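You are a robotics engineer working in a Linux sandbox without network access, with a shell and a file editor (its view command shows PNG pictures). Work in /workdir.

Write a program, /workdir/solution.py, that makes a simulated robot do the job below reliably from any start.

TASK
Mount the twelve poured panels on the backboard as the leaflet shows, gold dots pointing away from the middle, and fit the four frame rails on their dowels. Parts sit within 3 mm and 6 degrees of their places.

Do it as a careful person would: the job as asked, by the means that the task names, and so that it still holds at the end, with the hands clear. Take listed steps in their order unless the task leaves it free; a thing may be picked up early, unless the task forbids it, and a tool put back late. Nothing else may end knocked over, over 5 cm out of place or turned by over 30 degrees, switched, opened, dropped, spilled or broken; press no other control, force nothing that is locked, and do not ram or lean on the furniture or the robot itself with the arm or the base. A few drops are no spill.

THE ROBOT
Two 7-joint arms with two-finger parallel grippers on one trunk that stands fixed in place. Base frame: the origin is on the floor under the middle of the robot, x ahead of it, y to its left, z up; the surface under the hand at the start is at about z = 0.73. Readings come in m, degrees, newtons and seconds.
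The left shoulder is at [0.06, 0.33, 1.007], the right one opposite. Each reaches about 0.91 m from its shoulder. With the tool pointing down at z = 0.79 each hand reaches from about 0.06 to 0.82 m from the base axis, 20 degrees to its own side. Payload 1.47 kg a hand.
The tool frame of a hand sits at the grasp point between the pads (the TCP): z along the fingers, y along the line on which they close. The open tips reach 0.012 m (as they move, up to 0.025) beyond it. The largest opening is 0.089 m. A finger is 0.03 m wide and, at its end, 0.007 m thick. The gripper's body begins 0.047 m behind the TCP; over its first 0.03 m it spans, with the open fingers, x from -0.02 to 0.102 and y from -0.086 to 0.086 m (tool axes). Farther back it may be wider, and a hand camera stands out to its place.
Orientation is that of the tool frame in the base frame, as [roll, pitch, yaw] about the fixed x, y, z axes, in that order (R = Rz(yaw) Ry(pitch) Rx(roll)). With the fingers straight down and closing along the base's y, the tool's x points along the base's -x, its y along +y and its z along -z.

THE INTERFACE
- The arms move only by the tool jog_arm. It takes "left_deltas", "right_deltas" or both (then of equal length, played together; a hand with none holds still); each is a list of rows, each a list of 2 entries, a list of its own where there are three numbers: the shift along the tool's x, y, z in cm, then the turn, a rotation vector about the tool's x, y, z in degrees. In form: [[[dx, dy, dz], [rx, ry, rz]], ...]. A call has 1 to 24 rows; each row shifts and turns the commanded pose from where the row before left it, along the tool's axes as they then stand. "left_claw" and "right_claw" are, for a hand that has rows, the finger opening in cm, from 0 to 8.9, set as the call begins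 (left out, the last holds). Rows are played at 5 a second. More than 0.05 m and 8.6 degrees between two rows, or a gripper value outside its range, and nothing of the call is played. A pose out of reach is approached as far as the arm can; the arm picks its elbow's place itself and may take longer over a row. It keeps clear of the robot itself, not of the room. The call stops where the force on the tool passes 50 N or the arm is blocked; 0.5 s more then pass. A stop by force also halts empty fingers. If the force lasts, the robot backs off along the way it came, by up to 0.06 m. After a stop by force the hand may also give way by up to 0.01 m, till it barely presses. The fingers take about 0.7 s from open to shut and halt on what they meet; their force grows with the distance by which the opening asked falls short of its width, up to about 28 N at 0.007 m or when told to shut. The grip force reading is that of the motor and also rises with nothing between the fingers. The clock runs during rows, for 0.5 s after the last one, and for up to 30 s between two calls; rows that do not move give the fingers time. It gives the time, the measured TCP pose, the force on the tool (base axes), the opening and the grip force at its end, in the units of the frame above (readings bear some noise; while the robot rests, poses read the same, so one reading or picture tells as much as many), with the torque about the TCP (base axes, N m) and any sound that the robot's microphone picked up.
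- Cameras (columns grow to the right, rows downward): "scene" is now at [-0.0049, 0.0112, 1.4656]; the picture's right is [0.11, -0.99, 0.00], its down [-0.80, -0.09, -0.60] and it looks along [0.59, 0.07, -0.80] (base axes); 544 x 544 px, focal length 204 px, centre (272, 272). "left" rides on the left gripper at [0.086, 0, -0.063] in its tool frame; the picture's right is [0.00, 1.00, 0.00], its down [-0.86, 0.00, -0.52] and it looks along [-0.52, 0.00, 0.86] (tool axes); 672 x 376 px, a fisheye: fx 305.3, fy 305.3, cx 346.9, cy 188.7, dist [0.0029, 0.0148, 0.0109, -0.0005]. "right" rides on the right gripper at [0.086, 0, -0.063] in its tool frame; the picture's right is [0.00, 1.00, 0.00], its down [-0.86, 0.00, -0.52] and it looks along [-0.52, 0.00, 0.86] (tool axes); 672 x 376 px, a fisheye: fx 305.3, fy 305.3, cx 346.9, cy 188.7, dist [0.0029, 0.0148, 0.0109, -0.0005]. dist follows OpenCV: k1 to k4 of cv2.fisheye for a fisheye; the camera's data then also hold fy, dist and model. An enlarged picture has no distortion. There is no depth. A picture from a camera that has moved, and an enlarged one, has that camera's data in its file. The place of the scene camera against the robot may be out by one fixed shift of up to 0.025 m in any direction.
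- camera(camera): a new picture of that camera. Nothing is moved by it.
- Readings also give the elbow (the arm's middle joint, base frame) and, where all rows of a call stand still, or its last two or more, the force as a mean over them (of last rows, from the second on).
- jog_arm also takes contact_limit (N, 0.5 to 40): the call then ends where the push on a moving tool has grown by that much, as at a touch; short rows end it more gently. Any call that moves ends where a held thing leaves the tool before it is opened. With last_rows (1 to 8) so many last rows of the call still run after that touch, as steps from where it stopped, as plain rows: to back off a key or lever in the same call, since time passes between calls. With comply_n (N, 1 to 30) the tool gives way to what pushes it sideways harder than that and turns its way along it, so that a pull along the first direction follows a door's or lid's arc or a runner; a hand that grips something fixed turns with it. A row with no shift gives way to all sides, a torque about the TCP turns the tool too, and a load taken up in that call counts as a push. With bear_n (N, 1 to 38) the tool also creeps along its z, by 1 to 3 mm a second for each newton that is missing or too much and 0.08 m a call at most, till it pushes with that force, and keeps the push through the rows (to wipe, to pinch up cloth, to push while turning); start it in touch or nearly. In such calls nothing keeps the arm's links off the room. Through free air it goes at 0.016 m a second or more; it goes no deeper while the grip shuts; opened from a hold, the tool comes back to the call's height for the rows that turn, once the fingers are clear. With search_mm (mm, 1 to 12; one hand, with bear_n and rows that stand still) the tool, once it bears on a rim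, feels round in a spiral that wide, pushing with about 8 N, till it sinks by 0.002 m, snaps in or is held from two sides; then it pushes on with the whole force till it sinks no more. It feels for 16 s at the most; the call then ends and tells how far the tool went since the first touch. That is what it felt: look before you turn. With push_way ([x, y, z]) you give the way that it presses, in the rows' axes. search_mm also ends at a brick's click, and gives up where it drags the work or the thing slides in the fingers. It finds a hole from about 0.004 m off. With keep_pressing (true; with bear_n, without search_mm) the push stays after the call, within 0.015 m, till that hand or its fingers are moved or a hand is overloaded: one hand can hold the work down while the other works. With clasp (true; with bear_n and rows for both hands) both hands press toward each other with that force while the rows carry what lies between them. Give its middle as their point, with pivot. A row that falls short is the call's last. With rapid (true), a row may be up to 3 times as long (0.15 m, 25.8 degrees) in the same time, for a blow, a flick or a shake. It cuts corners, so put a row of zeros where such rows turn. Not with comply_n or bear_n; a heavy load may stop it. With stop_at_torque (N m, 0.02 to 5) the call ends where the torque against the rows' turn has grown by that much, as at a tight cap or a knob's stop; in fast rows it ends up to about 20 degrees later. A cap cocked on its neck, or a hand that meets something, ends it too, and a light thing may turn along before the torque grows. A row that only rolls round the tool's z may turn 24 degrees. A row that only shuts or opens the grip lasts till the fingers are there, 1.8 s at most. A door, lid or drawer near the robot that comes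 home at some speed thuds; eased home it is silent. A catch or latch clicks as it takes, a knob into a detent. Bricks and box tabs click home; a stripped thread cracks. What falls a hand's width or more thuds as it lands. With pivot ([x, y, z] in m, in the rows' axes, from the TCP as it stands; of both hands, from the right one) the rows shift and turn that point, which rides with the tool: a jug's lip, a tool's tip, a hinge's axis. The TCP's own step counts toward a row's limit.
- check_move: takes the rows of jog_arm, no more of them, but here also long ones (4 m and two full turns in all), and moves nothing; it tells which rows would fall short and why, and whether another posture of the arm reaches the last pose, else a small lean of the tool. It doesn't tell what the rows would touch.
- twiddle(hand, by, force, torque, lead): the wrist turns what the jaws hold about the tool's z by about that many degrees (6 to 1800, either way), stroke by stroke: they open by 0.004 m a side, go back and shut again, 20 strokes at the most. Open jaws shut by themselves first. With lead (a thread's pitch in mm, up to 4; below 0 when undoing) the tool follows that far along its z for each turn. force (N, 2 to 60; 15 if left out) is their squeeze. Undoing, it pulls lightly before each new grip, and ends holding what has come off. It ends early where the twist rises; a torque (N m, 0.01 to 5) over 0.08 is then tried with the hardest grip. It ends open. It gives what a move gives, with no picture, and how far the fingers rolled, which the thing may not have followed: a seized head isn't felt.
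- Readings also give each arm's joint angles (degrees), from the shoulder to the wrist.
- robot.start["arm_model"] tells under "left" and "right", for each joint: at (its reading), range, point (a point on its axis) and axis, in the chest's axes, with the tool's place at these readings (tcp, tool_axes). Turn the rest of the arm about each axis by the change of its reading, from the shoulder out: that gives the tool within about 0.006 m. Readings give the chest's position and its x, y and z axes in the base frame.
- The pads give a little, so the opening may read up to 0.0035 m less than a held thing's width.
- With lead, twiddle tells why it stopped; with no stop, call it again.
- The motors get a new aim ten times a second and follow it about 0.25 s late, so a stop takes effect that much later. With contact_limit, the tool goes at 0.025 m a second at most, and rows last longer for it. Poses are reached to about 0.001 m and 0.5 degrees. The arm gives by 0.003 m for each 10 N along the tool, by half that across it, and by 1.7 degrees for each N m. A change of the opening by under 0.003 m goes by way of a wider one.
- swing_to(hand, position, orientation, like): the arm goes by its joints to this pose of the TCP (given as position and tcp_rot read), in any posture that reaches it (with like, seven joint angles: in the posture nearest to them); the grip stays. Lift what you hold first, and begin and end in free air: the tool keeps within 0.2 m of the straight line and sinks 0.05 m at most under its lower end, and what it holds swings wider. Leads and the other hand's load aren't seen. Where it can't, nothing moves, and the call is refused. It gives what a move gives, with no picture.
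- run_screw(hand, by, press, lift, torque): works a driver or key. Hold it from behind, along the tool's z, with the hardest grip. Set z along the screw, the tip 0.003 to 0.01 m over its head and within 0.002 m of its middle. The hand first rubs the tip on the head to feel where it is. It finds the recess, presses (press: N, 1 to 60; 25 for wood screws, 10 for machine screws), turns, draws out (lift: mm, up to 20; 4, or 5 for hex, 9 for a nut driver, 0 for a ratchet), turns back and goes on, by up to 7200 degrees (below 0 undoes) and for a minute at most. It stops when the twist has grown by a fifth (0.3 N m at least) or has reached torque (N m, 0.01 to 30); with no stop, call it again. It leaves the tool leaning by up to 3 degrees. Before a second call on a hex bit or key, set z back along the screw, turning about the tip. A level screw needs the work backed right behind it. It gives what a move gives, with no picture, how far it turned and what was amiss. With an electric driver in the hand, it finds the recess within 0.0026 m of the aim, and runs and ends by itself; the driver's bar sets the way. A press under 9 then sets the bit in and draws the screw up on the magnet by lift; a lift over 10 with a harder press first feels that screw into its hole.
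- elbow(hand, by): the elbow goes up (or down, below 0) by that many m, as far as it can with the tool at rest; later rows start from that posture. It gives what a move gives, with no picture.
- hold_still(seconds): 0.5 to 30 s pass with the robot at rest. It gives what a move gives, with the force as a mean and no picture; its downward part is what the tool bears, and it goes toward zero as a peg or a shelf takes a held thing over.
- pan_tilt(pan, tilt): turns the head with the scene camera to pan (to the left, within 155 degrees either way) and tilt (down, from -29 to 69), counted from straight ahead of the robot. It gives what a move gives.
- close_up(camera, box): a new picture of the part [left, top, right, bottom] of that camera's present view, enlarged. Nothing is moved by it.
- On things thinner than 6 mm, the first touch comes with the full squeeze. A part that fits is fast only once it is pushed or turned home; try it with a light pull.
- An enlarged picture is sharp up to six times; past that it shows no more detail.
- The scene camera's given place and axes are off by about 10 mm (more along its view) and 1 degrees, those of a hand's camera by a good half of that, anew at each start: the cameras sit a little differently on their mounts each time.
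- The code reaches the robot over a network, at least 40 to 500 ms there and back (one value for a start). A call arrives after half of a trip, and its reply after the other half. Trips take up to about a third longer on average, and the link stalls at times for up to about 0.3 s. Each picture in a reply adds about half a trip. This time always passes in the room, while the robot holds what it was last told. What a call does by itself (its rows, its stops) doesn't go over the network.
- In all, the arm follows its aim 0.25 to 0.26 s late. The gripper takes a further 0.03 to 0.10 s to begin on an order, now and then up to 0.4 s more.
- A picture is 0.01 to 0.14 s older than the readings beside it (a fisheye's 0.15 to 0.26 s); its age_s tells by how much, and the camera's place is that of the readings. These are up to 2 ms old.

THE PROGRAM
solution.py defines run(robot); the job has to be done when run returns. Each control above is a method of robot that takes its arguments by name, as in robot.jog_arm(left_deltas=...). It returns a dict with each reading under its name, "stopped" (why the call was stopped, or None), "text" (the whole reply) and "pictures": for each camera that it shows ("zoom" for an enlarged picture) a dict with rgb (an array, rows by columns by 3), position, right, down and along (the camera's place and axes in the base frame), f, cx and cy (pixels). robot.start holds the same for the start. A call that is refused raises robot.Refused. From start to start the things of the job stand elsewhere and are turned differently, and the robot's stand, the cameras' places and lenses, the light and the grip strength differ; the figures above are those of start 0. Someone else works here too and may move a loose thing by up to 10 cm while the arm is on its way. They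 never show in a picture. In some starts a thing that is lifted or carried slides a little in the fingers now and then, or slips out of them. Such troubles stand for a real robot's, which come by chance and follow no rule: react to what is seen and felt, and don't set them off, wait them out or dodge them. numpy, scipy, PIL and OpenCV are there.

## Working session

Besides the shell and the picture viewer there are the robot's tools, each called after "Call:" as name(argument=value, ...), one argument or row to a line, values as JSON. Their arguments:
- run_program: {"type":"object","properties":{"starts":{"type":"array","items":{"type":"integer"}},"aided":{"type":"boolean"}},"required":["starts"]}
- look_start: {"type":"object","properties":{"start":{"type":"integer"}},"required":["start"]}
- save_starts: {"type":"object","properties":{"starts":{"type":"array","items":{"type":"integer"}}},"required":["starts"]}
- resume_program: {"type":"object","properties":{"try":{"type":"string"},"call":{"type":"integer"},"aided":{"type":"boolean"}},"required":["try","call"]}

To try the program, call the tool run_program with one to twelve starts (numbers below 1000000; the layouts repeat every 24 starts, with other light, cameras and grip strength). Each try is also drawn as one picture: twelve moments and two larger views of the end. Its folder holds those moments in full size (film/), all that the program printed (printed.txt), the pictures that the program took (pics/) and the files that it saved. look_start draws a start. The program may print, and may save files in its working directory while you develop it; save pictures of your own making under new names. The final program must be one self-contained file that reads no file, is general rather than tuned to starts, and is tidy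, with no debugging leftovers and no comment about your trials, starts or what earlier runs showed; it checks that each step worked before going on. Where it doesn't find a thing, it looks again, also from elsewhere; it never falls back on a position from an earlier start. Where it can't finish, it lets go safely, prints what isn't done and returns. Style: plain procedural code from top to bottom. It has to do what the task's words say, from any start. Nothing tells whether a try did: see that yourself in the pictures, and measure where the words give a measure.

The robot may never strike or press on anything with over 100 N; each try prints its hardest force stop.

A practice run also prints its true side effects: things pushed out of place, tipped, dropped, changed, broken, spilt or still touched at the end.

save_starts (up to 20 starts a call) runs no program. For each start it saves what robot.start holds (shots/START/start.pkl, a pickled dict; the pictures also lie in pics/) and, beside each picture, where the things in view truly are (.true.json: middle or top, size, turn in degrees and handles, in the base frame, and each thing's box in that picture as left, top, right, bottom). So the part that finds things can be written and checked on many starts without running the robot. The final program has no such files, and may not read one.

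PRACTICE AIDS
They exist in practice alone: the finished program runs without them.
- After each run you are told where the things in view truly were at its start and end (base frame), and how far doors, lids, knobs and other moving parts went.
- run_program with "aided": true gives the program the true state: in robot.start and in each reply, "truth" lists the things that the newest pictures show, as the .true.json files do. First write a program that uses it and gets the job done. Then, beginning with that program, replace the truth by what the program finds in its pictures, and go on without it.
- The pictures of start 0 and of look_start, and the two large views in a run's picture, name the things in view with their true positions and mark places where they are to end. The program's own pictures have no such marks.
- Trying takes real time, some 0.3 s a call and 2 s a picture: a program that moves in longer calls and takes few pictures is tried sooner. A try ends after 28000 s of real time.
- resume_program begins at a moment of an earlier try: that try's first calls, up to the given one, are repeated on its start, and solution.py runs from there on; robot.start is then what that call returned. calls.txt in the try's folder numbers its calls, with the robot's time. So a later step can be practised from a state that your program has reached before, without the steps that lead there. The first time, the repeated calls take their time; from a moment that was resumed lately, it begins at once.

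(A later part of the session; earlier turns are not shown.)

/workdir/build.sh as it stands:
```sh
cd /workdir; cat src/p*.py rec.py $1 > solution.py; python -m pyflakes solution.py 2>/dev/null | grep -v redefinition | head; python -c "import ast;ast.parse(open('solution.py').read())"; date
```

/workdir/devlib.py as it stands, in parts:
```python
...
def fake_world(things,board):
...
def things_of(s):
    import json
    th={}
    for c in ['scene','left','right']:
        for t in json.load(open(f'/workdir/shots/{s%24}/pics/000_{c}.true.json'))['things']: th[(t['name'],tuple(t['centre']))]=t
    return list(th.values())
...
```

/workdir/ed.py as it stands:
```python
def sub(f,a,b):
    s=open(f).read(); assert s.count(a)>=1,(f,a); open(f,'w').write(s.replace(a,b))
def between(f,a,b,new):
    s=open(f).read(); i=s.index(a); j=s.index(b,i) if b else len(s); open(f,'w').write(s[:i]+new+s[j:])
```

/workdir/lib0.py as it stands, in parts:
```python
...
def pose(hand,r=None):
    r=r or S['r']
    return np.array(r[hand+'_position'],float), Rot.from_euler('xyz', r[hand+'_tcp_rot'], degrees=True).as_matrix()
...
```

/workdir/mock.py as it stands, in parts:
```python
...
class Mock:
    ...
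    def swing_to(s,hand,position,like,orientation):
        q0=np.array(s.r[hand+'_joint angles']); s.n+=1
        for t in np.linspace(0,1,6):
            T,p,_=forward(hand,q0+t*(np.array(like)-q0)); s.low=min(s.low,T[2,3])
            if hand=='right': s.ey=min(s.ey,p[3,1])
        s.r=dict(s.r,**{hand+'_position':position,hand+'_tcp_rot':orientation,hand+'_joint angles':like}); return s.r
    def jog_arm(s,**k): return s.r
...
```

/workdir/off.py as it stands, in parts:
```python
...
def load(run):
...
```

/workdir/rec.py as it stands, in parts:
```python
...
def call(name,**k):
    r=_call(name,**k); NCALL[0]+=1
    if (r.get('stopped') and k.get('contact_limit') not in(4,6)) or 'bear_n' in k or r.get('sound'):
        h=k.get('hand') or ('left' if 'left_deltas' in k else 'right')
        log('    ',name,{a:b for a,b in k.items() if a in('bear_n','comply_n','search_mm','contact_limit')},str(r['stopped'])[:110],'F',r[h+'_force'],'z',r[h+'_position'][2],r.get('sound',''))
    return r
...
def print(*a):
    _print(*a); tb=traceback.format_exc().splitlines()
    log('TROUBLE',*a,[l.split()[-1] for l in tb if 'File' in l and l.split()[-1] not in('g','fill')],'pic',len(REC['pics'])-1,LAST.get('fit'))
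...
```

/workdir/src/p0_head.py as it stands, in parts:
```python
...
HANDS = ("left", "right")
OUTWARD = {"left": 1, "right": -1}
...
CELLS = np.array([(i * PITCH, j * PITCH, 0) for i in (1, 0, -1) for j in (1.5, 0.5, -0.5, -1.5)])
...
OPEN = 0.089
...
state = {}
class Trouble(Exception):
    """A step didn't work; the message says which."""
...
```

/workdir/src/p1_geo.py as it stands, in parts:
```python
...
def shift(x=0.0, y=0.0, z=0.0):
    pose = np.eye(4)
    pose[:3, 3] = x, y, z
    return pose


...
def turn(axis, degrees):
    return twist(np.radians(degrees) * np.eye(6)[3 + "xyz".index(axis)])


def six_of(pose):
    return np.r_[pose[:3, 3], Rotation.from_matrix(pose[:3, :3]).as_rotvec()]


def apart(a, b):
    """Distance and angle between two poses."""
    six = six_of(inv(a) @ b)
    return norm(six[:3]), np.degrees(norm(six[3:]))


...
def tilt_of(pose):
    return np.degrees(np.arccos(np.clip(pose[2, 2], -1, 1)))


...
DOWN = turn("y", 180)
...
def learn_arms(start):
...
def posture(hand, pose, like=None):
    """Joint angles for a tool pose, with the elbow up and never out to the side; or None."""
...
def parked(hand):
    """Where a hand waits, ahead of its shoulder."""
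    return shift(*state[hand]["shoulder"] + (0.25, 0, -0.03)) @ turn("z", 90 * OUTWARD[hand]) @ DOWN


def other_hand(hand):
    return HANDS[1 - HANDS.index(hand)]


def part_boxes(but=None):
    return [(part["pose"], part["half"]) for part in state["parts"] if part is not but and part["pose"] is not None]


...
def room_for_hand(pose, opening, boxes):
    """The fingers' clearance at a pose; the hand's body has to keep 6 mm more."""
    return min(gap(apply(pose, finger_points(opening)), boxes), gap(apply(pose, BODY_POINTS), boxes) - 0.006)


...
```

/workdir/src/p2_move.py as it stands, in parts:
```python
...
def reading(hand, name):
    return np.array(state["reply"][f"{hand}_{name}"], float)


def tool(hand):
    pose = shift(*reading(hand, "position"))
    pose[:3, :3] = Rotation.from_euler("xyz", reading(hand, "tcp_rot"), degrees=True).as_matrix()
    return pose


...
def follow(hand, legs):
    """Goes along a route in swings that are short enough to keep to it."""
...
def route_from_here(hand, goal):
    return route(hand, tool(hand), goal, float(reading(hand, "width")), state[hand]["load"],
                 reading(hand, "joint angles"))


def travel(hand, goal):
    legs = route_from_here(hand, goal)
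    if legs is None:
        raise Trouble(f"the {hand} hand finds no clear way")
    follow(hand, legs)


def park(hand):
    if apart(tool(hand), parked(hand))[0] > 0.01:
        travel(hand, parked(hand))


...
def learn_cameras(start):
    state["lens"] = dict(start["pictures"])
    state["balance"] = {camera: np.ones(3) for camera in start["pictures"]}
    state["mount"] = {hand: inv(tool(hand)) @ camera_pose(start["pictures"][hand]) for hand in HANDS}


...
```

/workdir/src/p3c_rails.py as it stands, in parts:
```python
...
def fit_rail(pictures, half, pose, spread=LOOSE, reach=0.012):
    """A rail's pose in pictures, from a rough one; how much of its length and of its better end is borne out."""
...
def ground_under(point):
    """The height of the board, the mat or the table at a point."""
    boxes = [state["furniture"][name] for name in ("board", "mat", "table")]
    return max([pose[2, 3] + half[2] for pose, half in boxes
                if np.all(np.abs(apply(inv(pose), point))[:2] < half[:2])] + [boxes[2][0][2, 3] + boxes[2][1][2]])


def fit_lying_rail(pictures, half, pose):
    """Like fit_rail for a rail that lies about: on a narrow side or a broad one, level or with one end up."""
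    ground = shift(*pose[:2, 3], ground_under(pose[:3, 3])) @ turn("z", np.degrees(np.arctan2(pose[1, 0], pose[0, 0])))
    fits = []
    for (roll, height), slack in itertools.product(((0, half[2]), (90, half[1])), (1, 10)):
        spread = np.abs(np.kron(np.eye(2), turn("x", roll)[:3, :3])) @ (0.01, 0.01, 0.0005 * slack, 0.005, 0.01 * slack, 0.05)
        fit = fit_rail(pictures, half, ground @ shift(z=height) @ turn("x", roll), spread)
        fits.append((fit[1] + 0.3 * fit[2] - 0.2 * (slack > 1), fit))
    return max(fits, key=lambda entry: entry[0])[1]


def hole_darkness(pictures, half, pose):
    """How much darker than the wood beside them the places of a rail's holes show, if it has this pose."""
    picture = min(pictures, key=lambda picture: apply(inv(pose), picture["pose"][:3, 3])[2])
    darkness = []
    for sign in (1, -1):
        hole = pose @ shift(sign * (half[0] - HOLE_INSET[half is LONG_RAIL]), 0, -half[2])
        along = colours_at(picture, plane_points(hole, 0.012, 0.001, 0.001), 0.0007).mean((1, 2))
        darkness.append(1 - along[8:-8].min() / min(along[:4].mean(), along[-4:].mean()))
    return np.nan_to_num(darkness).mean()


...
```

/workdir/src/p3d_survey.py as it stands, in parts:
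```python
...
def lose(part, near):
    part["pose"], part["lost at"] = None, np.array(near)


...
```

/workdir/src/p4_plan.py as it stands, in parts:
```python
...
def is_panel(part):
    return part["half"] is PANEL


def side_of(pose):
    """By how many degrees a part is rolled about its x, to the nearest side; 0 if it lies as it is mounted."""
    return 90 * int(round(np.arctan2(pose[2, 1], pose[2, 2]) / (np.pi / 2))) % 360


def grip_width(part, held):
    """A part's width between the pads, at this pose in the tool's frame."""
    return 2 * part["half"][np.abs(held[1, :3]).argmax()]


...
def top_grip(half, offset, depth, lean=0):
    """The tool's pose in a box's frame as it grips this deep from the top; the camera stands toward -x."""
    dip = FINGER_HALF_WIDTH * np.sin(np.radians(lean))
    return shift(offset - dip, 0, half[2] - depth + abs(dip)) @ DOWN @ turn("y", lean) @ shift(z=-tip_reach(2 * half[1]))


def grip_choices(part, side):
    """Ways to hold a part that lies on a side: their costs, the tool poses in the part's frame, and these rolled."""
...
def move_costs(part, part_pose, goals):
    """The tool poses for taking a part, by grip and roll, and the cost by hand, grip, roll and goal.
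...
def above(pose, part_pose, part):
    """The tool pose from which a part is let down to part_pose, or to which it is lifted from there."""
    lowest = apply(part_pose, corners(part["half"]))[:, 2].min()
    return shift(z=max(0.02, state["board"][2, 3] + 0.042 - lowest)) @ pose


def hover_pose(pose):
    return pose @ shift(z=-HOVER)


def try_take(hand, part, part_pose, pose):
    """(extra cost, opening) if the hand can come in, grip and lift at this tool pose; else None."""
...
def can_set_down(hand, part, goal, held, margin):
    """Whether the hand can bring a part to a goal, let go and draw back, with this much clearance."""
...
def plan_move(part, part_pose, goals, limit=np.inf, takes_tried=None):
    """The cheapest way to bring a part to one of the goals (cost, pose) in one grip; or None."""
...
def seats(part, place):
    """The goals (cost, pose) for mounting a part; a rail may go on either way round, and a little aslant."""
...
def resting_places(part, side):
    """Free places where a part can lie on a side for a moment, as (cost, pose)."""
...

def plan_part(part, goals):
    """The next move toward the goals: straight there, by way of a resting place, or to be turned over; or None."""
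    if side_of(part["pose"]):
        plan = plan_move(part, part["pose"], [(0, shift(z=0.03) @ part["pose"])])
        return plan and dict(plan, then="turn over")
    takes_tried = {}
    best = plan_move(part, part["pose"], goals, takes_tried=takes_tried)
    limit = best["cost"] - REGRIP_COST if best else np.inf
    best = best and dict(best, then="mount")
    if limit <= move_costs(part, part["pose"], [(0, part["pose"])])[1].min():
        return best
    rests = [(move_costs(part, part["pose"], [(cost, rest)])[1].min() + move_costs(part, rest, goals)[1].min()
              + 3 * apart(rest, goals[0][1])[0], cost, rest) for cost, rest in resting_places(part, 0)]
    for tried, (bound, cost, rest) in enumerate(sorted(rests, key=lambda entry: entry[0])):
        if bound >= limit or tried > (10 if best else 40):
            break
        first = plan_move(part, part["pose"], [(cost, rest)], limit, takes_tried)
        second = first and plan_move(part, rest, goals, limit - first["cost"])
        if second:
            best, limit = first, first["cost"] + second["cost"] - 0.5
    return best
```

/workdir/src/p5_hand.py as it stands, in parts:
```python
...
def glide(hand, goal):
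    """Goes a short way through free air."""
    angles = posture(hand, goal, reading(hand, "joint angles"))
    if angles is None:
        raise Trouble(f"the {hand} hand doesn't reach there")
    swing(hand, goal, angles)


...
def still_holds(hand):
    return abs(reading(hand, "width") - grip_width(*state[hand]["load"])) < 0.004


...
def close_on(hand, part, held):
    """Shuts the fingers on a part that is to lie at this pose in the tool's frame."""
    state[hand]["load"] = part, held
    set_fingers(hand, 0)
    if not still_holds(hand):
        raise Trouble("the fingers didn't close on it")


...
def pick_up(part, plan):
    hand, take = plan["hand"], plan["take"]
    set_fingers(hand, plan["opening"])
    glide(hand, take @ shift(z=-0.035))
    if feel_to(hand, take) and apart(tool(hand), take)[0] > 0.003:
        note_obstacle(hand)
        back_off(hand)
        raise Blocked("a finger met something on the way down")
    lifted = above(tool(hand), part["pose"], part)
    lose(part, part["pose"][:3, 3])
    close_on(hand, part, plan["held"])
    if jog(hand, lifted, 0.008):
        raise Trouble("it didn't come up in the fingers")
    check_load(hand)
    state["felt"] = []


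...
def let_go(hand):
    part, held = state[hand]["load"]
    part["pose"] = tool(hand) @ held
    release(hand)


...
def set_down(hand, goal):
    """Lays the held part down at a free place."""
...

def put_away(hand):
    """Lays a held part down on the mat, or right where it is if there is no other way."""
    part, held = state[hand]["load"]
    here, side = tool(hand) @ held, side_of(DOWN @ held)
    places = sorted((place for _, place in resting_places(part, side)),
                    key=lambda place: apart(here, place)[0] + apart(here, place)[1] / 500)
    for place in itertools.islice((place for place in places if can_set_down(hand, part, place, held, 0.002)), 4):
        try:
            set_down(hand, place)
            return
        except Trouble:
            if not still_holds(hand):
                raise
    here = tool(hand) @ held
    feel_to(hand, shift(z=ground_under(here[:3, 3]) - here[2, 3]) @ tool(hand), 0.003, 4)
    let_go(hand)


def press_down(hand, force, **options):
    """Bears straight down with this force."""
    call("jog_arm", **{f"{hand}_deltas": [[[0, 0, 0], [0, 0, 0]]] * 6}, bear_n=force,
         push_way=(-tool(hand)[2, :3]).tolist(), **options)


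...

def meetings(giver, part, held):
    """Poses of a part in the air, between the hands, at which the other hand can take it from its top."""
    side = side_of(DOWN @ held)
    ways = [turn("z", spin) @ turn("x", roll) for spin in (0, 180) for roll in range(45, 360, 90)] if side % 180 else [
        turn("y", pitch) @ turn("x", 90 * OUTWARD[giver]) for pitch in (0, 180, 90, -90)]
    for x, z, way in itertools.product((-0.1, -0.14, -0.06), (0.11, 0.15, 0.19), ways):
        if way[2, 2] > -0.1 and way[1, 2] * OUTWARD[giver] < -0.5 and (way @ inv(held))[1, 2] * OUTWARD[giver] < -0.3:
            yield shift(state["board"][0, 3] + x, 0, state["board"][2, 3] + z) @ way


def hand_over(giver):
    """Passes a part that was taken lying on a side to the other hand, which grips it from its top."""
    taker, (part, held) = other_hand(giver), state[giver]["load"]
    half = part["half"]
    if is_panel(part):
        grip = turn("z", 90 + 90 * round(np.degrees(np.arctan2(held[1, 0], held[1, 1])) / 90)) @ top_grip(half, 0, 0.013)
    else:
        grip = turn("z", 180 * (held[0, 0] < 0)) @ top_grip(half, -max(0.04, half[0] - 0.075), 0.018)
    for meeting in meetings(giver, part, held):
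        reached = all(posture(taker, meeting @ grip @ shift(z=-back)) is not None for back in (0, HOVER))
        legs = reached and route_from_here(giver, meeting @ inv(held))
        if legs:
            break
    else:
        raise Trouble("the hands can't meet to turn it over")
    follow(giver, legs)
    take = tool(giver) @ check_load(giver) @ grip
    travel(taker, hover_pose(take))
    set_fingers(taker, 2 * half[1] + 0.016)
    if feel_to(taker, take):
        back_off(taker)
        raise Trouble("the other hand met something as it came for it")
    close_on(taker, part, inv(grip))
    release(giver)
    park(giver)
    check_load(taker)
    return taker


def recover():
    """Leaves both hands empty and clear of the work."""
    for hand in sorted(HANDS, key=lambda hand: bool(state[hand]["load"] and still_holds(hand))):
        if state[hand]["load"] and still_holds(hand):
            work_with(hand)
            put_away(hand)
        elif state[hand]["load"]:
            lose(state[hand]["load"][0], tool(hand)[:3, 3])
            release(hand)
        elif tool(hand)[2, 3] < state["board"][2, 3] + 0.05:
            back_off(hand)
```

```bash
cd /workdir && export OMP_NUM_THREADS=1 OPENBLAS_NUM_THREADS=1 && cat > plantest.py <<'E'
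exec(open('off.py').read())
boards=pickle.load(open('boards.pkl','rb'))
def describe(part,plan):
    g=turn('x',side_of(part['pose']))@inv(plan['held']); lean=np.degrees(np.arcsin(g[2,0]))
    roll=apart(plan['take'],part['pose']@inv(plan['held']))[1]
    return f"{plan['hand'][0]}{plan['cost']:.1f}"+(f" l{lean:.0f}" if abs(lean)>1 else '')+(f" r{roll:.0f}" if roll>1 else '')+(f" s{tilt_of(plan['goal']):.0f}" if tilt_of(plan['goal'])>1 and plan['then']=='mount' else '')+('' if is_panel(part) else f" o{g[0,3]*1000:.0f} h{g[2,3]*1000:.0f}")+('' if plan['then']=='mount' else ' '+plan['then'])
def setup(s):
    st=pickle.load(open(f'shots/{s}/start.pkl','rb'))
    state.clear(); state.update(reply=dict(st),felt=[]); learn_arms(st); learn_cameras(st)
    B=shift(*boards[s],0.751); fake_world(things_of(s),B); return B
def one(s):
    B=setup(s); out=[]; t0=time.time()
    P=state['parts']; jobs=[(P[k],B@shift(*CELLS[k])@shift(z=0.008)) for k in range(12)]
    L=sorted([p for p in P if p['name']=='long'],key=lambda p:-p['pose'][1,3]); Sh=sorted([p for p in P if p['name']=='short'],key=lambda p:-p['pose'][1,3])
    jobs+=[(L[0],B@shift(0.108,0,0.014)@turn('z',90)),(Sh[0],B@shift(0,0.14,0.014)),(Sh[1],B@shift(0,-0.14,0.014)),(L[1],B@shift(-0.108,0,0.014)@turn('z',90))]
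    for part,place in jobs:
        d=[]
        for k in range(3):
            plan=plan_part(part,seats(part,place))
            if not plan: d.append('NONE!!!'); break
            d.append(describe(part,plan)); part['pose']=plan['goal']
            if plan['then']!='rest': break
        if len(d)>1 or not plan or plan['cost']>(2.5 if is_panel(part) else 3.5) or plan['then']!='mount': out.append(part['name']+':'+' > '.join(d))
        part['pose']=place
    return f"{s} {np.round(boards[s],2)} {time.time()-t0:.0f}s "+'; '.join(out)
if __name__=='__main__':
    import multiprocessing as mp
    with mp.Pool(2) as pool:
        for r in pool.imap(one,list(map(int,sys.argv[1:]))): print(r,flush=True)
E
time timeout 560 python plantest.py $(seq 0 23)
```

```text
0 [0.5  0.05] 6s 
1 [0.64 0.1 ] 7s purple:r0.3 rest > l0.0; green:l2.9 l30 rest > r0.4 l10
2 [0.5  0.05] 6s 
3 [0.55 0.05] 6s 
4 [0.6  0.15] 7s purple:r1.1 l20 rest > l0.0; pink:r2.6 l30; white:r1.1 l-20 rest > l0.0
5 [0.64 0.  ] 5s teal:r1.8 l20 rest > r0.4 l10; long:l4.4 l-20 o-78 h33
6 [0.7 0. ] 7s purple:r1.1 l20 rest > l0.5 l-10; teal:r3.6 l-20 r8; green:l3.8 l30; white:r7.8 l30 r16; long:l12.7 l-20 s8 o-128 h33; short:l5.8 l-20 r8 o-53 h33
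7 [0.6  0.15] 16s purple:l1.7 l-20 rest > l0.0
8 [0.7 0. ] 8s purple:l3.8 l30; blue:l4.4 l40; teal:r3.0 l10 r8; green:l2.0 rest > r0.5 l10; yellow:l3.3 l30 rest > r0.0; long:l12.7 l-20 s8 o128 h33; short:r5.9 r16 o-25 h29
9 [0.6  0.05] 6s 
10 [0.64 0.  ] 6s purple:r1.1 l20 rest > l0.0; brown:l3.7 l-20 r8; long:l4.4 l-20 o78 h33
11 [0.64 0.1 ] 5s purple:r0.0 rest > l0.0; pink:r2.9 l30; white:r2.6 l30; brown:l3.1 l30
12 [0.7 0.1] 8s purple:l2.9 l30; teal:r4.0 l40 rest > l1.2 l-10; green:l3.4 l20 r8; pink:r5.6 l50 rest > l0.0; long:l11.6 l-10 s8 o-127 h31
13 [0.64 0.  ] 6s blue:l3.7 l-20 r8 rest > l0.4 l-10; long:l4.4 l-20 o-78 h33
14 [0.64 0.1 ] 9s purple:r1.3 l20 rest > l0.0; blue:l1.6 l-20 rest > l0.0; red:l3.5 l-20 r8
15 [0.55 0.05] 5s 
16 [0.5 0.1] 7s 
17 [0.64 0.1 ] 8s purple:r0.0 rest > l0.0; green:l0.4 l-10 rest > l0.7 l-10; pink:r2.5 l30; long:l2.7 o75 h29 turn over
18 [0.5  0.05] 5s 
19 [0.5 0.1] 7s 
20 [0.6  0.05] 4s short:r0.3 o25 h20 turn over
21 [0.6  0.15] 6s pink:r2.6 l30
22 [0.64 0.05] 6s pink:r2.2 l30 rest > l0.0; long:l3.6 l-10 o77 h31; short:NONE!!!
23 [0.64 0.  ] 8s purple:r3.1 l30; blue:l2.2 l30 rest > l0.4 l10; green:l3.1 l30; yellow:l2.5 l30 rest > r0.0; long:l4.4 l-20 o-78 h33
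real	1m24.975s
user	2m38.939s
sys	0m0.555s
```

```bash
cd /workdir && export OMP_NUM_THREADS=1 OPENBLAS_NUM_THREADS=1 && cat > t1.py <<'E'
exec(open('plantest.py').read().split("if __name__")[0])
B=setup(22)
for p in state['parts'][12:]: print(p['name'],six_of(p['pose']).round(3),side_of(p['pose']))
part=[p for p in state['parts'] if side_of(p['pose'])][0]
print([t for t in things_of(22) if t['tilt']>80])
takes,costs=move_costs(part,part['pose'],[(0,shift(z=0.03)@part['pose'])])
print(costs.min(), np.isfinite(costs).sum())
n=0
for i in np.argsort(costs,axis=None)[:300]:
    h,g,r,k=np.unravel_index(i,costs.shape)
    t=try_take(HANDS[h],part,part['pose'],takes[g,r])
    if t and n<10: n+=1; print(h,g,r,costs[h,g,r,k],t,can_set_down(HANDS[h],part,shift(z=0.03)@part['pose'],inv(grip_choices(part,90)[1][g]),0.0015))
E
python t1.py
```

```text
long [ 0.46   0.215  0.755  0.     0.    -1.571] 0
long [ 0.46  -0.115  0.755  0.     0.    -1.571] 0
short [0.806 0.418 0.739 1.264 1.119 1.119] 90
short [ 0.63  -0.15   0.755  0.     0.     0.   ] 0
[{'name': 'short frame rail', 'centre': [0.806, 0.418, 0.739], 'size': [0.197, 0.018, 0.028], 'yaw': 83.0, 'tilt': 90, 'foot_top_z': [0.73, 0.748], 'box': [573, 258, 627, 284]}]
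inf 0
0 1 2 inf (0.0, np.float64(0.04423262174204537)) False
0 1 4 inf (np.float64(0.14708256046429427), np.float64(0.04587679989097914)) False
0 2 2 inf (0.0, np.float64(0.04423262174204537)) False
0 2 4 inf (0.0, np.float64(0.04587679989097892)) False
0 2 6 inf (np.float64(0.4043674370673532), np.float64(0.046900532389357444)) False
0 4 2 inf (0.0, np.float64(0.04423262174204537)) False
0 4 4 inf (np.float64(0.14708256046429427), np.float64(0.04587679989097892)) False
0 5 2 inf (0.0, np.float64(0.04423262174204537)) False
0 5 4 inf (0.0, np.float64(0.04587679989097892)) False
0 5 6 inf (np.float64(0.4043674370673532), np.float64(0.046900532389357444)) False
```

```bash
cd /workdir && export OMP_NUM_THREADS=1 OPENBLAS_NUM_THREADS=1 && python - <<'E'
from ed import *
sub('src/p4_plan.py','''    if side_of(part["pose"]):
        plan = plan_move(part, part["pose"], [(0, shift(z=0.03) @ part["pose"])])
''','''    side = side_of(part["pose"])
    if side:
        plan = plan_move(part, part["pose"], [(0, meeting_point() @ turn("z", spin) @ turn("x", side)) for spin in (0, 180)])
''')
sub('src/p4_plan.py','def plan_part(','''def meeting_point():
    """Where the hands meet, in the air before the middle of the board."""
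    return shift(state["board"][0, 3] - 0.1, 0, state["board"][2, 3] + 0.11)


def plan_part(''')
sub('src/p5_hand.py','itertools.product((-0.1, -0.14, -0.06), (0.11, 0.15, 0.19), ways)','itertools.product((0, -0.04, 0.04), (0, 0.04, 0.08), ways)')
sub('src/p5_hand.py','yield shift(state["board"][0, 3] + x, 0, state["board"][2, 3] + z) @ way','yield meeting_point() @ shift(x, 0, z) @ way')
E
cat > t1.py <<'E'
exec(open('plantest.py').read().split("if __name__")[0])
class Mock:
    class Refused(Exception): pass
    def swing_to(s,hand,position,like,orientation):
        return dict(state['reply'],**{hand+'_position':position,hand+'_tcp_rot':orientation,hand+'_joint angles':like,'stopped':None})
def put(hand,T):
    state['reply']=Mock().swing_to(hand,T[:3,3],posture(hand,T),Rotation.from_matrix(T[:3,:3]).as_euler('xyz',degrees=True))
def feel_to(hand,T,*a): put(hand,T); return False
def set_fingers(h,o): state['reply'][h+'_width']=o or grip_width(*state[h]['load'])
def check_load(h): return state[h]['load'][1]
def back_off(h): put(h,hover_pose(tool(h)))
def jog(h,T,*a,**k): put(h,T)
_follow=follow
for s in (17,20,22,0,6):
  for kind in ('tip','tip2','up','panel'):
   for idx in (12,13,14,15):
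    B=setup(s); state['robot']=Mock()
    for h in HANDS: put(h,parked(h))
    part=state['parts'][idx]
    if kind=='panel': part=state['parts'][idx-8]; part['pose']=part['pose']@turn('x',180)
    elif side_of(part['pose']):
        if kind=='up': continue
        part['pose']=part['pose']@turn('x',180*(kind=='tip2'))
    elif s in(17,20,22): continue
    elif kind=='up': part['pose']=part['pose']@turn('x',180)
    else: part['pose']=part['pose']@shift(z=-0.005)@turn('x',90 if kind=='tip' else 270)
    if kind=='panel' and s in (17,20,22): continue
    plan=plan_part(part,None)
    if not plan: print(s,kind,idx,'noplan'); continue
    d=describe(part,plan); h=plan['hand']; put(h,above(plan['take'],part['pose'],part)); part['pose']=None; state[h]['load']=part,plan['held']; set_fingers(h,0)
    try:
        Q={}
        def release(hand,_r=globals().get('_rel') or globals().setdefault('_rel',release)):
            if not Q: Q.update({x:(tool(x)[:3,3].round(2),tool(x)[:3,0].round(1),reading(x,'joint angles').round()) for x in HANDS})
            _r(hand)
        t=hand_over(h); put_away(t)
        print(s,kind,idx,d,'OK',tilt_of(part['pose']).round(),*[Q[x] for x in HANDS] if idx==12 or s>16 else '')
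    except Exception as e: print(s,kind,idx,d,'FAIL',repr(e))
E
python t1.py 2>&1 | sed 's/array//g; s/  */ /g' | cut -c1-260
```

```text
/workdir/src/p5_hand.py:230: UserWarning: Gimbal lock detected. Setting third angle to zero since it is not possible to uniquely determine all angles.
 follow(giver, legs)
/workdir/src/p5_hand.py:132: UserWarning: Gimbal lock detected. Setting third angle to zero since it is not possible to uniquely determine all angles.
 back_off(hand)
/workdir/src/p2_move.py:84: UserWarning: Gimbal lock detected. Setting third angle to zero since it is not possible to uniquely determine all angles.
 follow(hand, legs)
/workdir/src/p5_hand.py:234: UserWarning: Gimbal lock detected. Setting third angle to zero since it is not possible to uniquely determine all angles.
 if feel_to(taker, take):
17 tip 12 l2.7 o-75 h29 turn over OK 45.0 (([0.47, 0.02, 0.88]), ([-1., -0., -0.]), ([ 25., 9., 0., 130., 69., 43., 151.])) (([ 0.62, -0.01, 0.88]), ([ 1., 0., -0.]), ([ 18., 32., 0., 97., 59., 52., -21.]))
17 tip2 12 l2.7 o-75 h29 turn over OK 45.0 (([0.62, 0.02, 0.88]), ([ 1., -0., -0.]), ([ 17., 31., 0., 98., 58., 52., -21.])) (([ 0.47, -0.01, 0.88]), ([-1., 0., 0.]), ([ 26., 10., 0., 130., 70., 42., 150.]))
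20 tip 15 r0.3 o25 h20 turn over OK 0.0 (([0.54, 0.01, 0.88]), ([1., 0., 0.]), ([ 22., 19., 0., 117., 65., 46., -27.])) (([ 0.47, -0.01, 0.87]), ([-1., 0., -0.]), ([ 26., 10., 0., 130., 71., 42., 150.]))
20 tip2 15 r0.3 o25 h20 turn over OK 0.0 (([0.46, 0.01, 0.88]), ([-1., -0., 0.]), ([ 27., 8., 0., 133., 72., 42., 150.])) (([ 0.52, -0.01, 0.87]), ([ 1., 0., -0.]), ([ 23., 17., 0., 120., 67., 45., -28.]))
22 tip 14 l3.1 r8 o-25 h25 turn over OK 0.0 (([0.52, 0.02, 0.88]), ([-1., -0., -0.]), ([ 22., 16., 0., 120., 66., 46., 153.])) (([ 0.59, -0.01, 0.88]), ([ 1., 0., -0.]), ([ 19., 27., 0., 106., 61., 49., -23.]))
22 tip2 14 l3.1 r8 o-25 h25 turn over OK 0.0 (([0.57, 0.02, 0.88]), ([ 1., -0., -0.]), ([ 20., 24., 0., 110., 62., 49., -24.])) (([ 0.5 , -0.01, 0.88]), ([-1., 0., 0.]), ([ 23., 15., 0., 123., 68., 44., 152.]))
0 tip 12 l1.0 o75 h20 turn over OK 0.0 (([0.47, 0.01, 0.87]), ([1., 0., 0.]), ([ 26., 10., 0., 130., 71., 42., -30.])) (([ 0.32, -0.01, 0.88]), ([-1., 0., 0.]), ([ 40., -12., 1., 155., 84., 33., 148.]))
0 tip 13 r1.0 o75 h20 turn over OK 0.0
0 tip 14 l0.3 o25 h20 turn over OK 0.0
0 tip 15 r0.3 o25 h20 turn over OK 0.0
0 tip2 12 l1.0 o75 h20 turn over OK 0.0 (([0.32, 0.01, 0.87]), ([-1., -0., -0.]), ([ 40., -12., 1., 155., 84., 33., 148.])) (([ 0.47, -0.01, 0.88]), ([ 1., 0., -0.]), ([ 26., 10., 0., 130., 71., 42., -30.]))
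0 tip2 13 r1.0 o75 h20 turn over OK 0.0
0 tip2 14 l0.3 o25 h20 turn over OK 0.0
0 tip2 15 r0.3 o25 h20 turn over OK 0.0
0 up 12 l1.0 o-75 h19 turn over OK 90.0 (([0.32, 0.02, 0.86]), ([-1., -0., 0.]), ([ 15., 19., -0., 155., 104., 88., 96.])) (([ 0.47, -0.02, 0.86]), ([ 1., 0., -0.]), ([ 9., 32., 0., 128., 99., 87., -70.]))
0 up 13 r1.0 o75 h19 turn over OK 0.0
0 up 14 l0.3 o25 h19 turn over OK 90.0
0 up 15 r0.3 o-25 h19 turn over OK 0.0
0 panel 12 r0.0 turn over OK 0.0 (([0.4 , 0.02, 0.86]), ([-1., 0., -0.]), ([ 12., 25., -0., 142., 101., 87., 103.])) (([ 0.4 , -0.02, 0.86]), ([ 0., 0., -1.]), ([ 11., 25., 0., 142., 101., 87., 13.]))
0 panel 13 l0.0 turn over OK 0.0
0 panel 14 r0.0 turn over OK 0.0
0 panel 15 l0.0 turn over OK 0.0
6 tip 12 r1.0 o75 h20 turn over OK 0.0 (([0.67, 0.01, 0.88]), ([1., 0., 0.]), ([ 16., 41., 0., 83., 55., 56., -16.])) (([ 0.52, -0.01, 0.87]), ([-1., 0., -0.]), ([ 23., 17., 0., 120., 67., 45., 152.]))
6 tip 13 r1.0 o-75 h20 turn over OK 0.0
6 tip 14 l4.4 l-20 r8 o-53 h23 turn over OK 0.0
6 tip 15 r0.3 o25 h20 turn over OK 0.0
6 tip2 12 r1.0 o75 h20 turn over OK 0.0 (([0.52, 0.01, 0.88]), ([-1., -0., 0.]), ([ 22., 17., 0., 120., 66., 45., 153.])) (([ 0.67, -0.01, 0.87]), ([ 1., 0., -0.]), ([ 16., 41., 0., 83., 55., 56., -16.]))
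6 tip2 13 r1.0 o-75 h20 turn over OK 0.0
6 tip2 14 l4.4 l-20 r8 o-53 h23 turn over OK 0.0
6 tip2 15 r0.3 o25 h20 turn over OK 0.0
6 up 12 r1.0 o75 h19 turn over OK 0.0 (([0.52, 0.02, 0.86]), ([-1., -0., 0.]), ([ 8., 37., 0., 118., 97., 86., 115.])) (([ 0.67, -0.02, 0.86]), ([ 1., 0., -0.]), ([ 6., 58., 0., 80., 95., 85., -48.]))
6 up 13 r1.0 o75 h19 turn over OK 0.0
6 up 14 l4.4 l-20 r8 o-53 h23 turn over OK 0.0
6 up 15 r0.3 o25 h19 turn over OK 0.0
6 panel 12 r0.0 turn over OK 0.0 (([0.6 , 0.02, 0.86]), ([1., 0., 0.]), ([ 7., 46., 0., 101., 96., 86., -58.])) (([ 0.6 , -0.02, 0.86]), ([0., 0., 1.]), ([ 7., 46., 0., 101., 96., 86., -147.]))
6 panel 13 l0.0 turn over OK 0.0
6 panel 14 r5.8 l30 r8 turn over OK 0.0
6 panel 15 l0.0 turn over OK 0.0
```

```bash
cd /workdir && export OMP_NUM_THREADS=1 OPENBLAS_NUM_THREADS=1 && python - <<'E'
from ed import *
between('src/p5_hand.py','def meetings(','def recover','''def meetings(giver, part, held):
    """Poses of a part in the air, between the hands, at which its top faces the hand that is to take it."""
    if side_of(DOWN @ held) % 180:
        ways = [turn("z", spin) @ turn("x", roll) for spin in (0, 180) for roll in (45, -45)]
    else:
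        ways = [turn("y", pitch + 45 * is_panel(part)) @ turn("x", 90 * OUTWARD[giver]) for pitch in (0, 180)]
    for x, z, way in itertools.product((0, -0.04, 0.04), (0, 0.04, 0.08), ways):
        if max(OUTWARD[giver] * way[1, 2], OUTWARD[giver] * (way @ inv(held))[1, 2]) < -0.3:
            yield meeting_point() @ shift(x, 0, z) @ way


def hand_over(giver):
    """Passes a part that was taken lying on a side to the other hand, which grips it from its top."""
    taker, (part, held) = other_hand(giver), state[giver]["load"]
    half = part["half"]
    if is_panel(part):
        grip = turn("z", 90 + 90 * round(np.degrees(np.arctan2(held[1, 0], held[1, 1])) / 90)) @ top_grip(half, 0, 0.013)
    else:
        grip = turn("z", 180 * (held[0, 0] < 0)) @ top_grip(half, -max(0.04, half[0] - 0.075), 0.018)
    boxes = list(state["furniture"].values()) + part_boxes()
    for meeting in meetings(giver, part, held):
        stops = (giver, meeting @ inv(held)), (taker, meeting @ grip), (taker, hover_pose(meeting @ grip))
        clear = all(room_for_hand(stop, OPEN, boxes) > 0.015 and posture(hand, stop) is not None for hand, stop in stops)
        legs = clear and route_from_here(*stops[0])
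        if legs:
            break
    else:
        raise Trouble("the hands can't meet to turn it over")
    follow(giver, legs)
    take = tool(giver) @ check_load(giver) @ grip
    travel(taker, hover_pose(take))
    set_fingers(taker, 2 * half[1] + 0.016)
    if feel_to(taker, take):
        back_off(taker)
        raise Trouble("the other hand met something as it came for it")
    close_on(taker, part, inv(grip))
    release(giver)
    park(giver)
    check_load(taker)
    return taker


''')
between('src/p5_hand.py','def put_away(','def press_down','''def put_away(hand):
    """Lays a held part down on the mat, else where it was taken, else right where it is."""
    part, held = state[hand]["load"]
    here, side = tool(hand) @ held, side_of(DOWN @ held)
    places = sorted((place for _, place in resting_places(part, side)),
                    key=lambda place: apart(here, place)[0] + apart(here, place)[1] / 500)
    places += [lying(part["half"], part["taken from"] @ turn("z", spin), side) for spin in (0, 180)]
    for place in itertools.islice((place for place in places if can_set_down(hand, part, place, held, 0.002)), 4):
        try:
            set_down(hand, place)
            return
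        except Trouble:
            if not still_holds(hand):
                raise
    here = tool(hand) @ held
    feel_to(hand, shift(z=ground_under(here[:3, 3]) - here[2, 3]) @ tool(hand), 0.003, 4)
    let_go(hand)


''')
sub('src/p5_hand.py','''    lose(part, part["pose"][:3, 3])
    close_on''','''    part["taken from"] = part["pose"]
    lose(part, part["pose"][:3, 3])
    close_on''')
between('src/p3c_rails.py','def fit_lying_rail','def hole_darkness','''def lying(half, pose, side):
    """The pose of a box that lies level on the ground at a pose's place and heading, rolled onto a side."""
    height = ground_under(pose[:3, 3]) + half[1 if side % 180 else 2]
    return shift(*pose[:2, 3], height) @ turn("z", np.degrees(np.arctan2(pose[1, 0], pose[0, 0]))) @ turn("x", side)


def fit_lying_rail(pictures, half, pose):
    """Like fit_rail for a rail that lies about: on a narrow side or a broad one, level or with one end up."""
    fits = []
    for side, slack in itertools.product((0, 90), (1, 10)):
        spread = np.array([(0.01, 0.01, 0.0005 * slack), (0.005, 0.01 * slack, 0.05)]) @ np.abs(turn("x", side)[:3, :3])
        fit = fit_rail(pictures, half, lying(half, pose, side), spread.ravel())
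        fits.append((fit[1] + 0.3 * fit[2] - 0.2 * (slack > 1), fit))
    return max(fits, key=lambda entry: entry[0])[1]


''')
E
python t1.py 2>&1 | sed 's/array//g; s/  */ /g' | cut -c1-230 | grep -v "OK 0.0 *$"; sh build.sh
```

```text
17 tip 12 l2.7 o-75 h29 turn over FAIL KeyError('taken from')
17 tip2 12 l2.7 o-75 h29 turn over FAIL KeyError('taken from')
20 tip 15 r0.3 o25 h20 turn over FAIL KeyError('taken from')
20 tip2 15 r0.3 o25 h20 turn over FAIL KeyError('taken from')
22 tip 14 l3.1 r8 o-25 h25 turn over FAIL KeyError('taken from')
22 tip2 14 l3.1 r8 o-25 h25 turn over FAIL KeyError('taken from')
0 tip 12 l1.0 o75 h20 turn over FAIL KeyError('taken from')
0 tip 13 r1.0 o75 h20 turn over FAIL KeyError('taken from')
0 tip 14 l0.3 o25 h20 turn over FAIL KeyError('taken from')
0 tip 15 r0.3 o25 h20 turn over FAIL KeyError('taken from')
0 tip2 12 l1.0 o75 h20 turn over FAIL KeyError('taken from')
0 tip2 13 r1.0 o75 h20 turn over FAIL KeyError('taken from')
0 tip2 14 l0.3 o25 h20 turn over FAIL KeyError('taken from')
0 tip2 15 r0.3 o25 h20 turn over FAIL KeyError('taken from')
0 up 12 l1.0 o-75 h19 turn over FAIL KeyError('taken from')
0 up 13 r1.0 o75 h19 turn over FAIL KeyError('taken from')
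0 up 14 l0.3 o25 h19 turn over FAIL KeyError('taken from')
0 up 15 r0.3 o-25 h19 turn over FAIL KeyError('taken from')
0 panel 12 r0.0 turn over FAIL KeyError('taken from')
0 panel 13 l0.0 turn over FAIL KeyError('taken from')
0 panel 14 r0.0 turn over FAIL KeyError('taken from')
0 panel 15 l0.0 turn over FAIL KeyError('taken from')
6 tip 12 r1.0 o75 h20 turn over FAIL KeyError('taken from')
6 tip 13 r1.0 o-75 h20 turn over FAIL KeyError('taken from')
6 tip 14 l4.4 l-20 r8 o-53 h23 turn over FAIL KeyError('taken from')
6 tip 15 r0.3 o25 h20 turn over FAIL KeyError('taken from')
6 tip2 12 r1.0 o75 h20 turn over FAIL KeyError('taken from')
6 tip2 13 r1.0 o-75 h20 turn over FAIL KeyError('taken from')
6 tip2 14 l4.4 l-20 r8 o-53 h23 turn over FAIL KeyError('taken from')
6 tip2 15 r0.3 o25 h20 turn over FAIL KeyError('taken from')
6 up 12 r1.0 o75 h19 turn over FAIL KeyError('taken from')
6 up 13 r1.0 o75 h19 turn over FAIL KeyError('taken from')
6 up 14 l4.4 l-20 r8 o-53 h23 turn over FAIL KeyError('taken from')
6 up 15 r0.3 o25 h19 turn over FAIL KeyError('taken from')
6 panel 12 r0.0 turn over FAIL KeyError('taken from')
6 panel 13 l0.0 turn over FAIL KeyError('taken from')
6 panel 14 r5.8 l30 r8 turn over FAIL KeyError('taken from')
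6 panel 15 l0.0 turn over FAIL KeyError('taken from')
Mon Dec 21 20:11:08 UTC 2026
```

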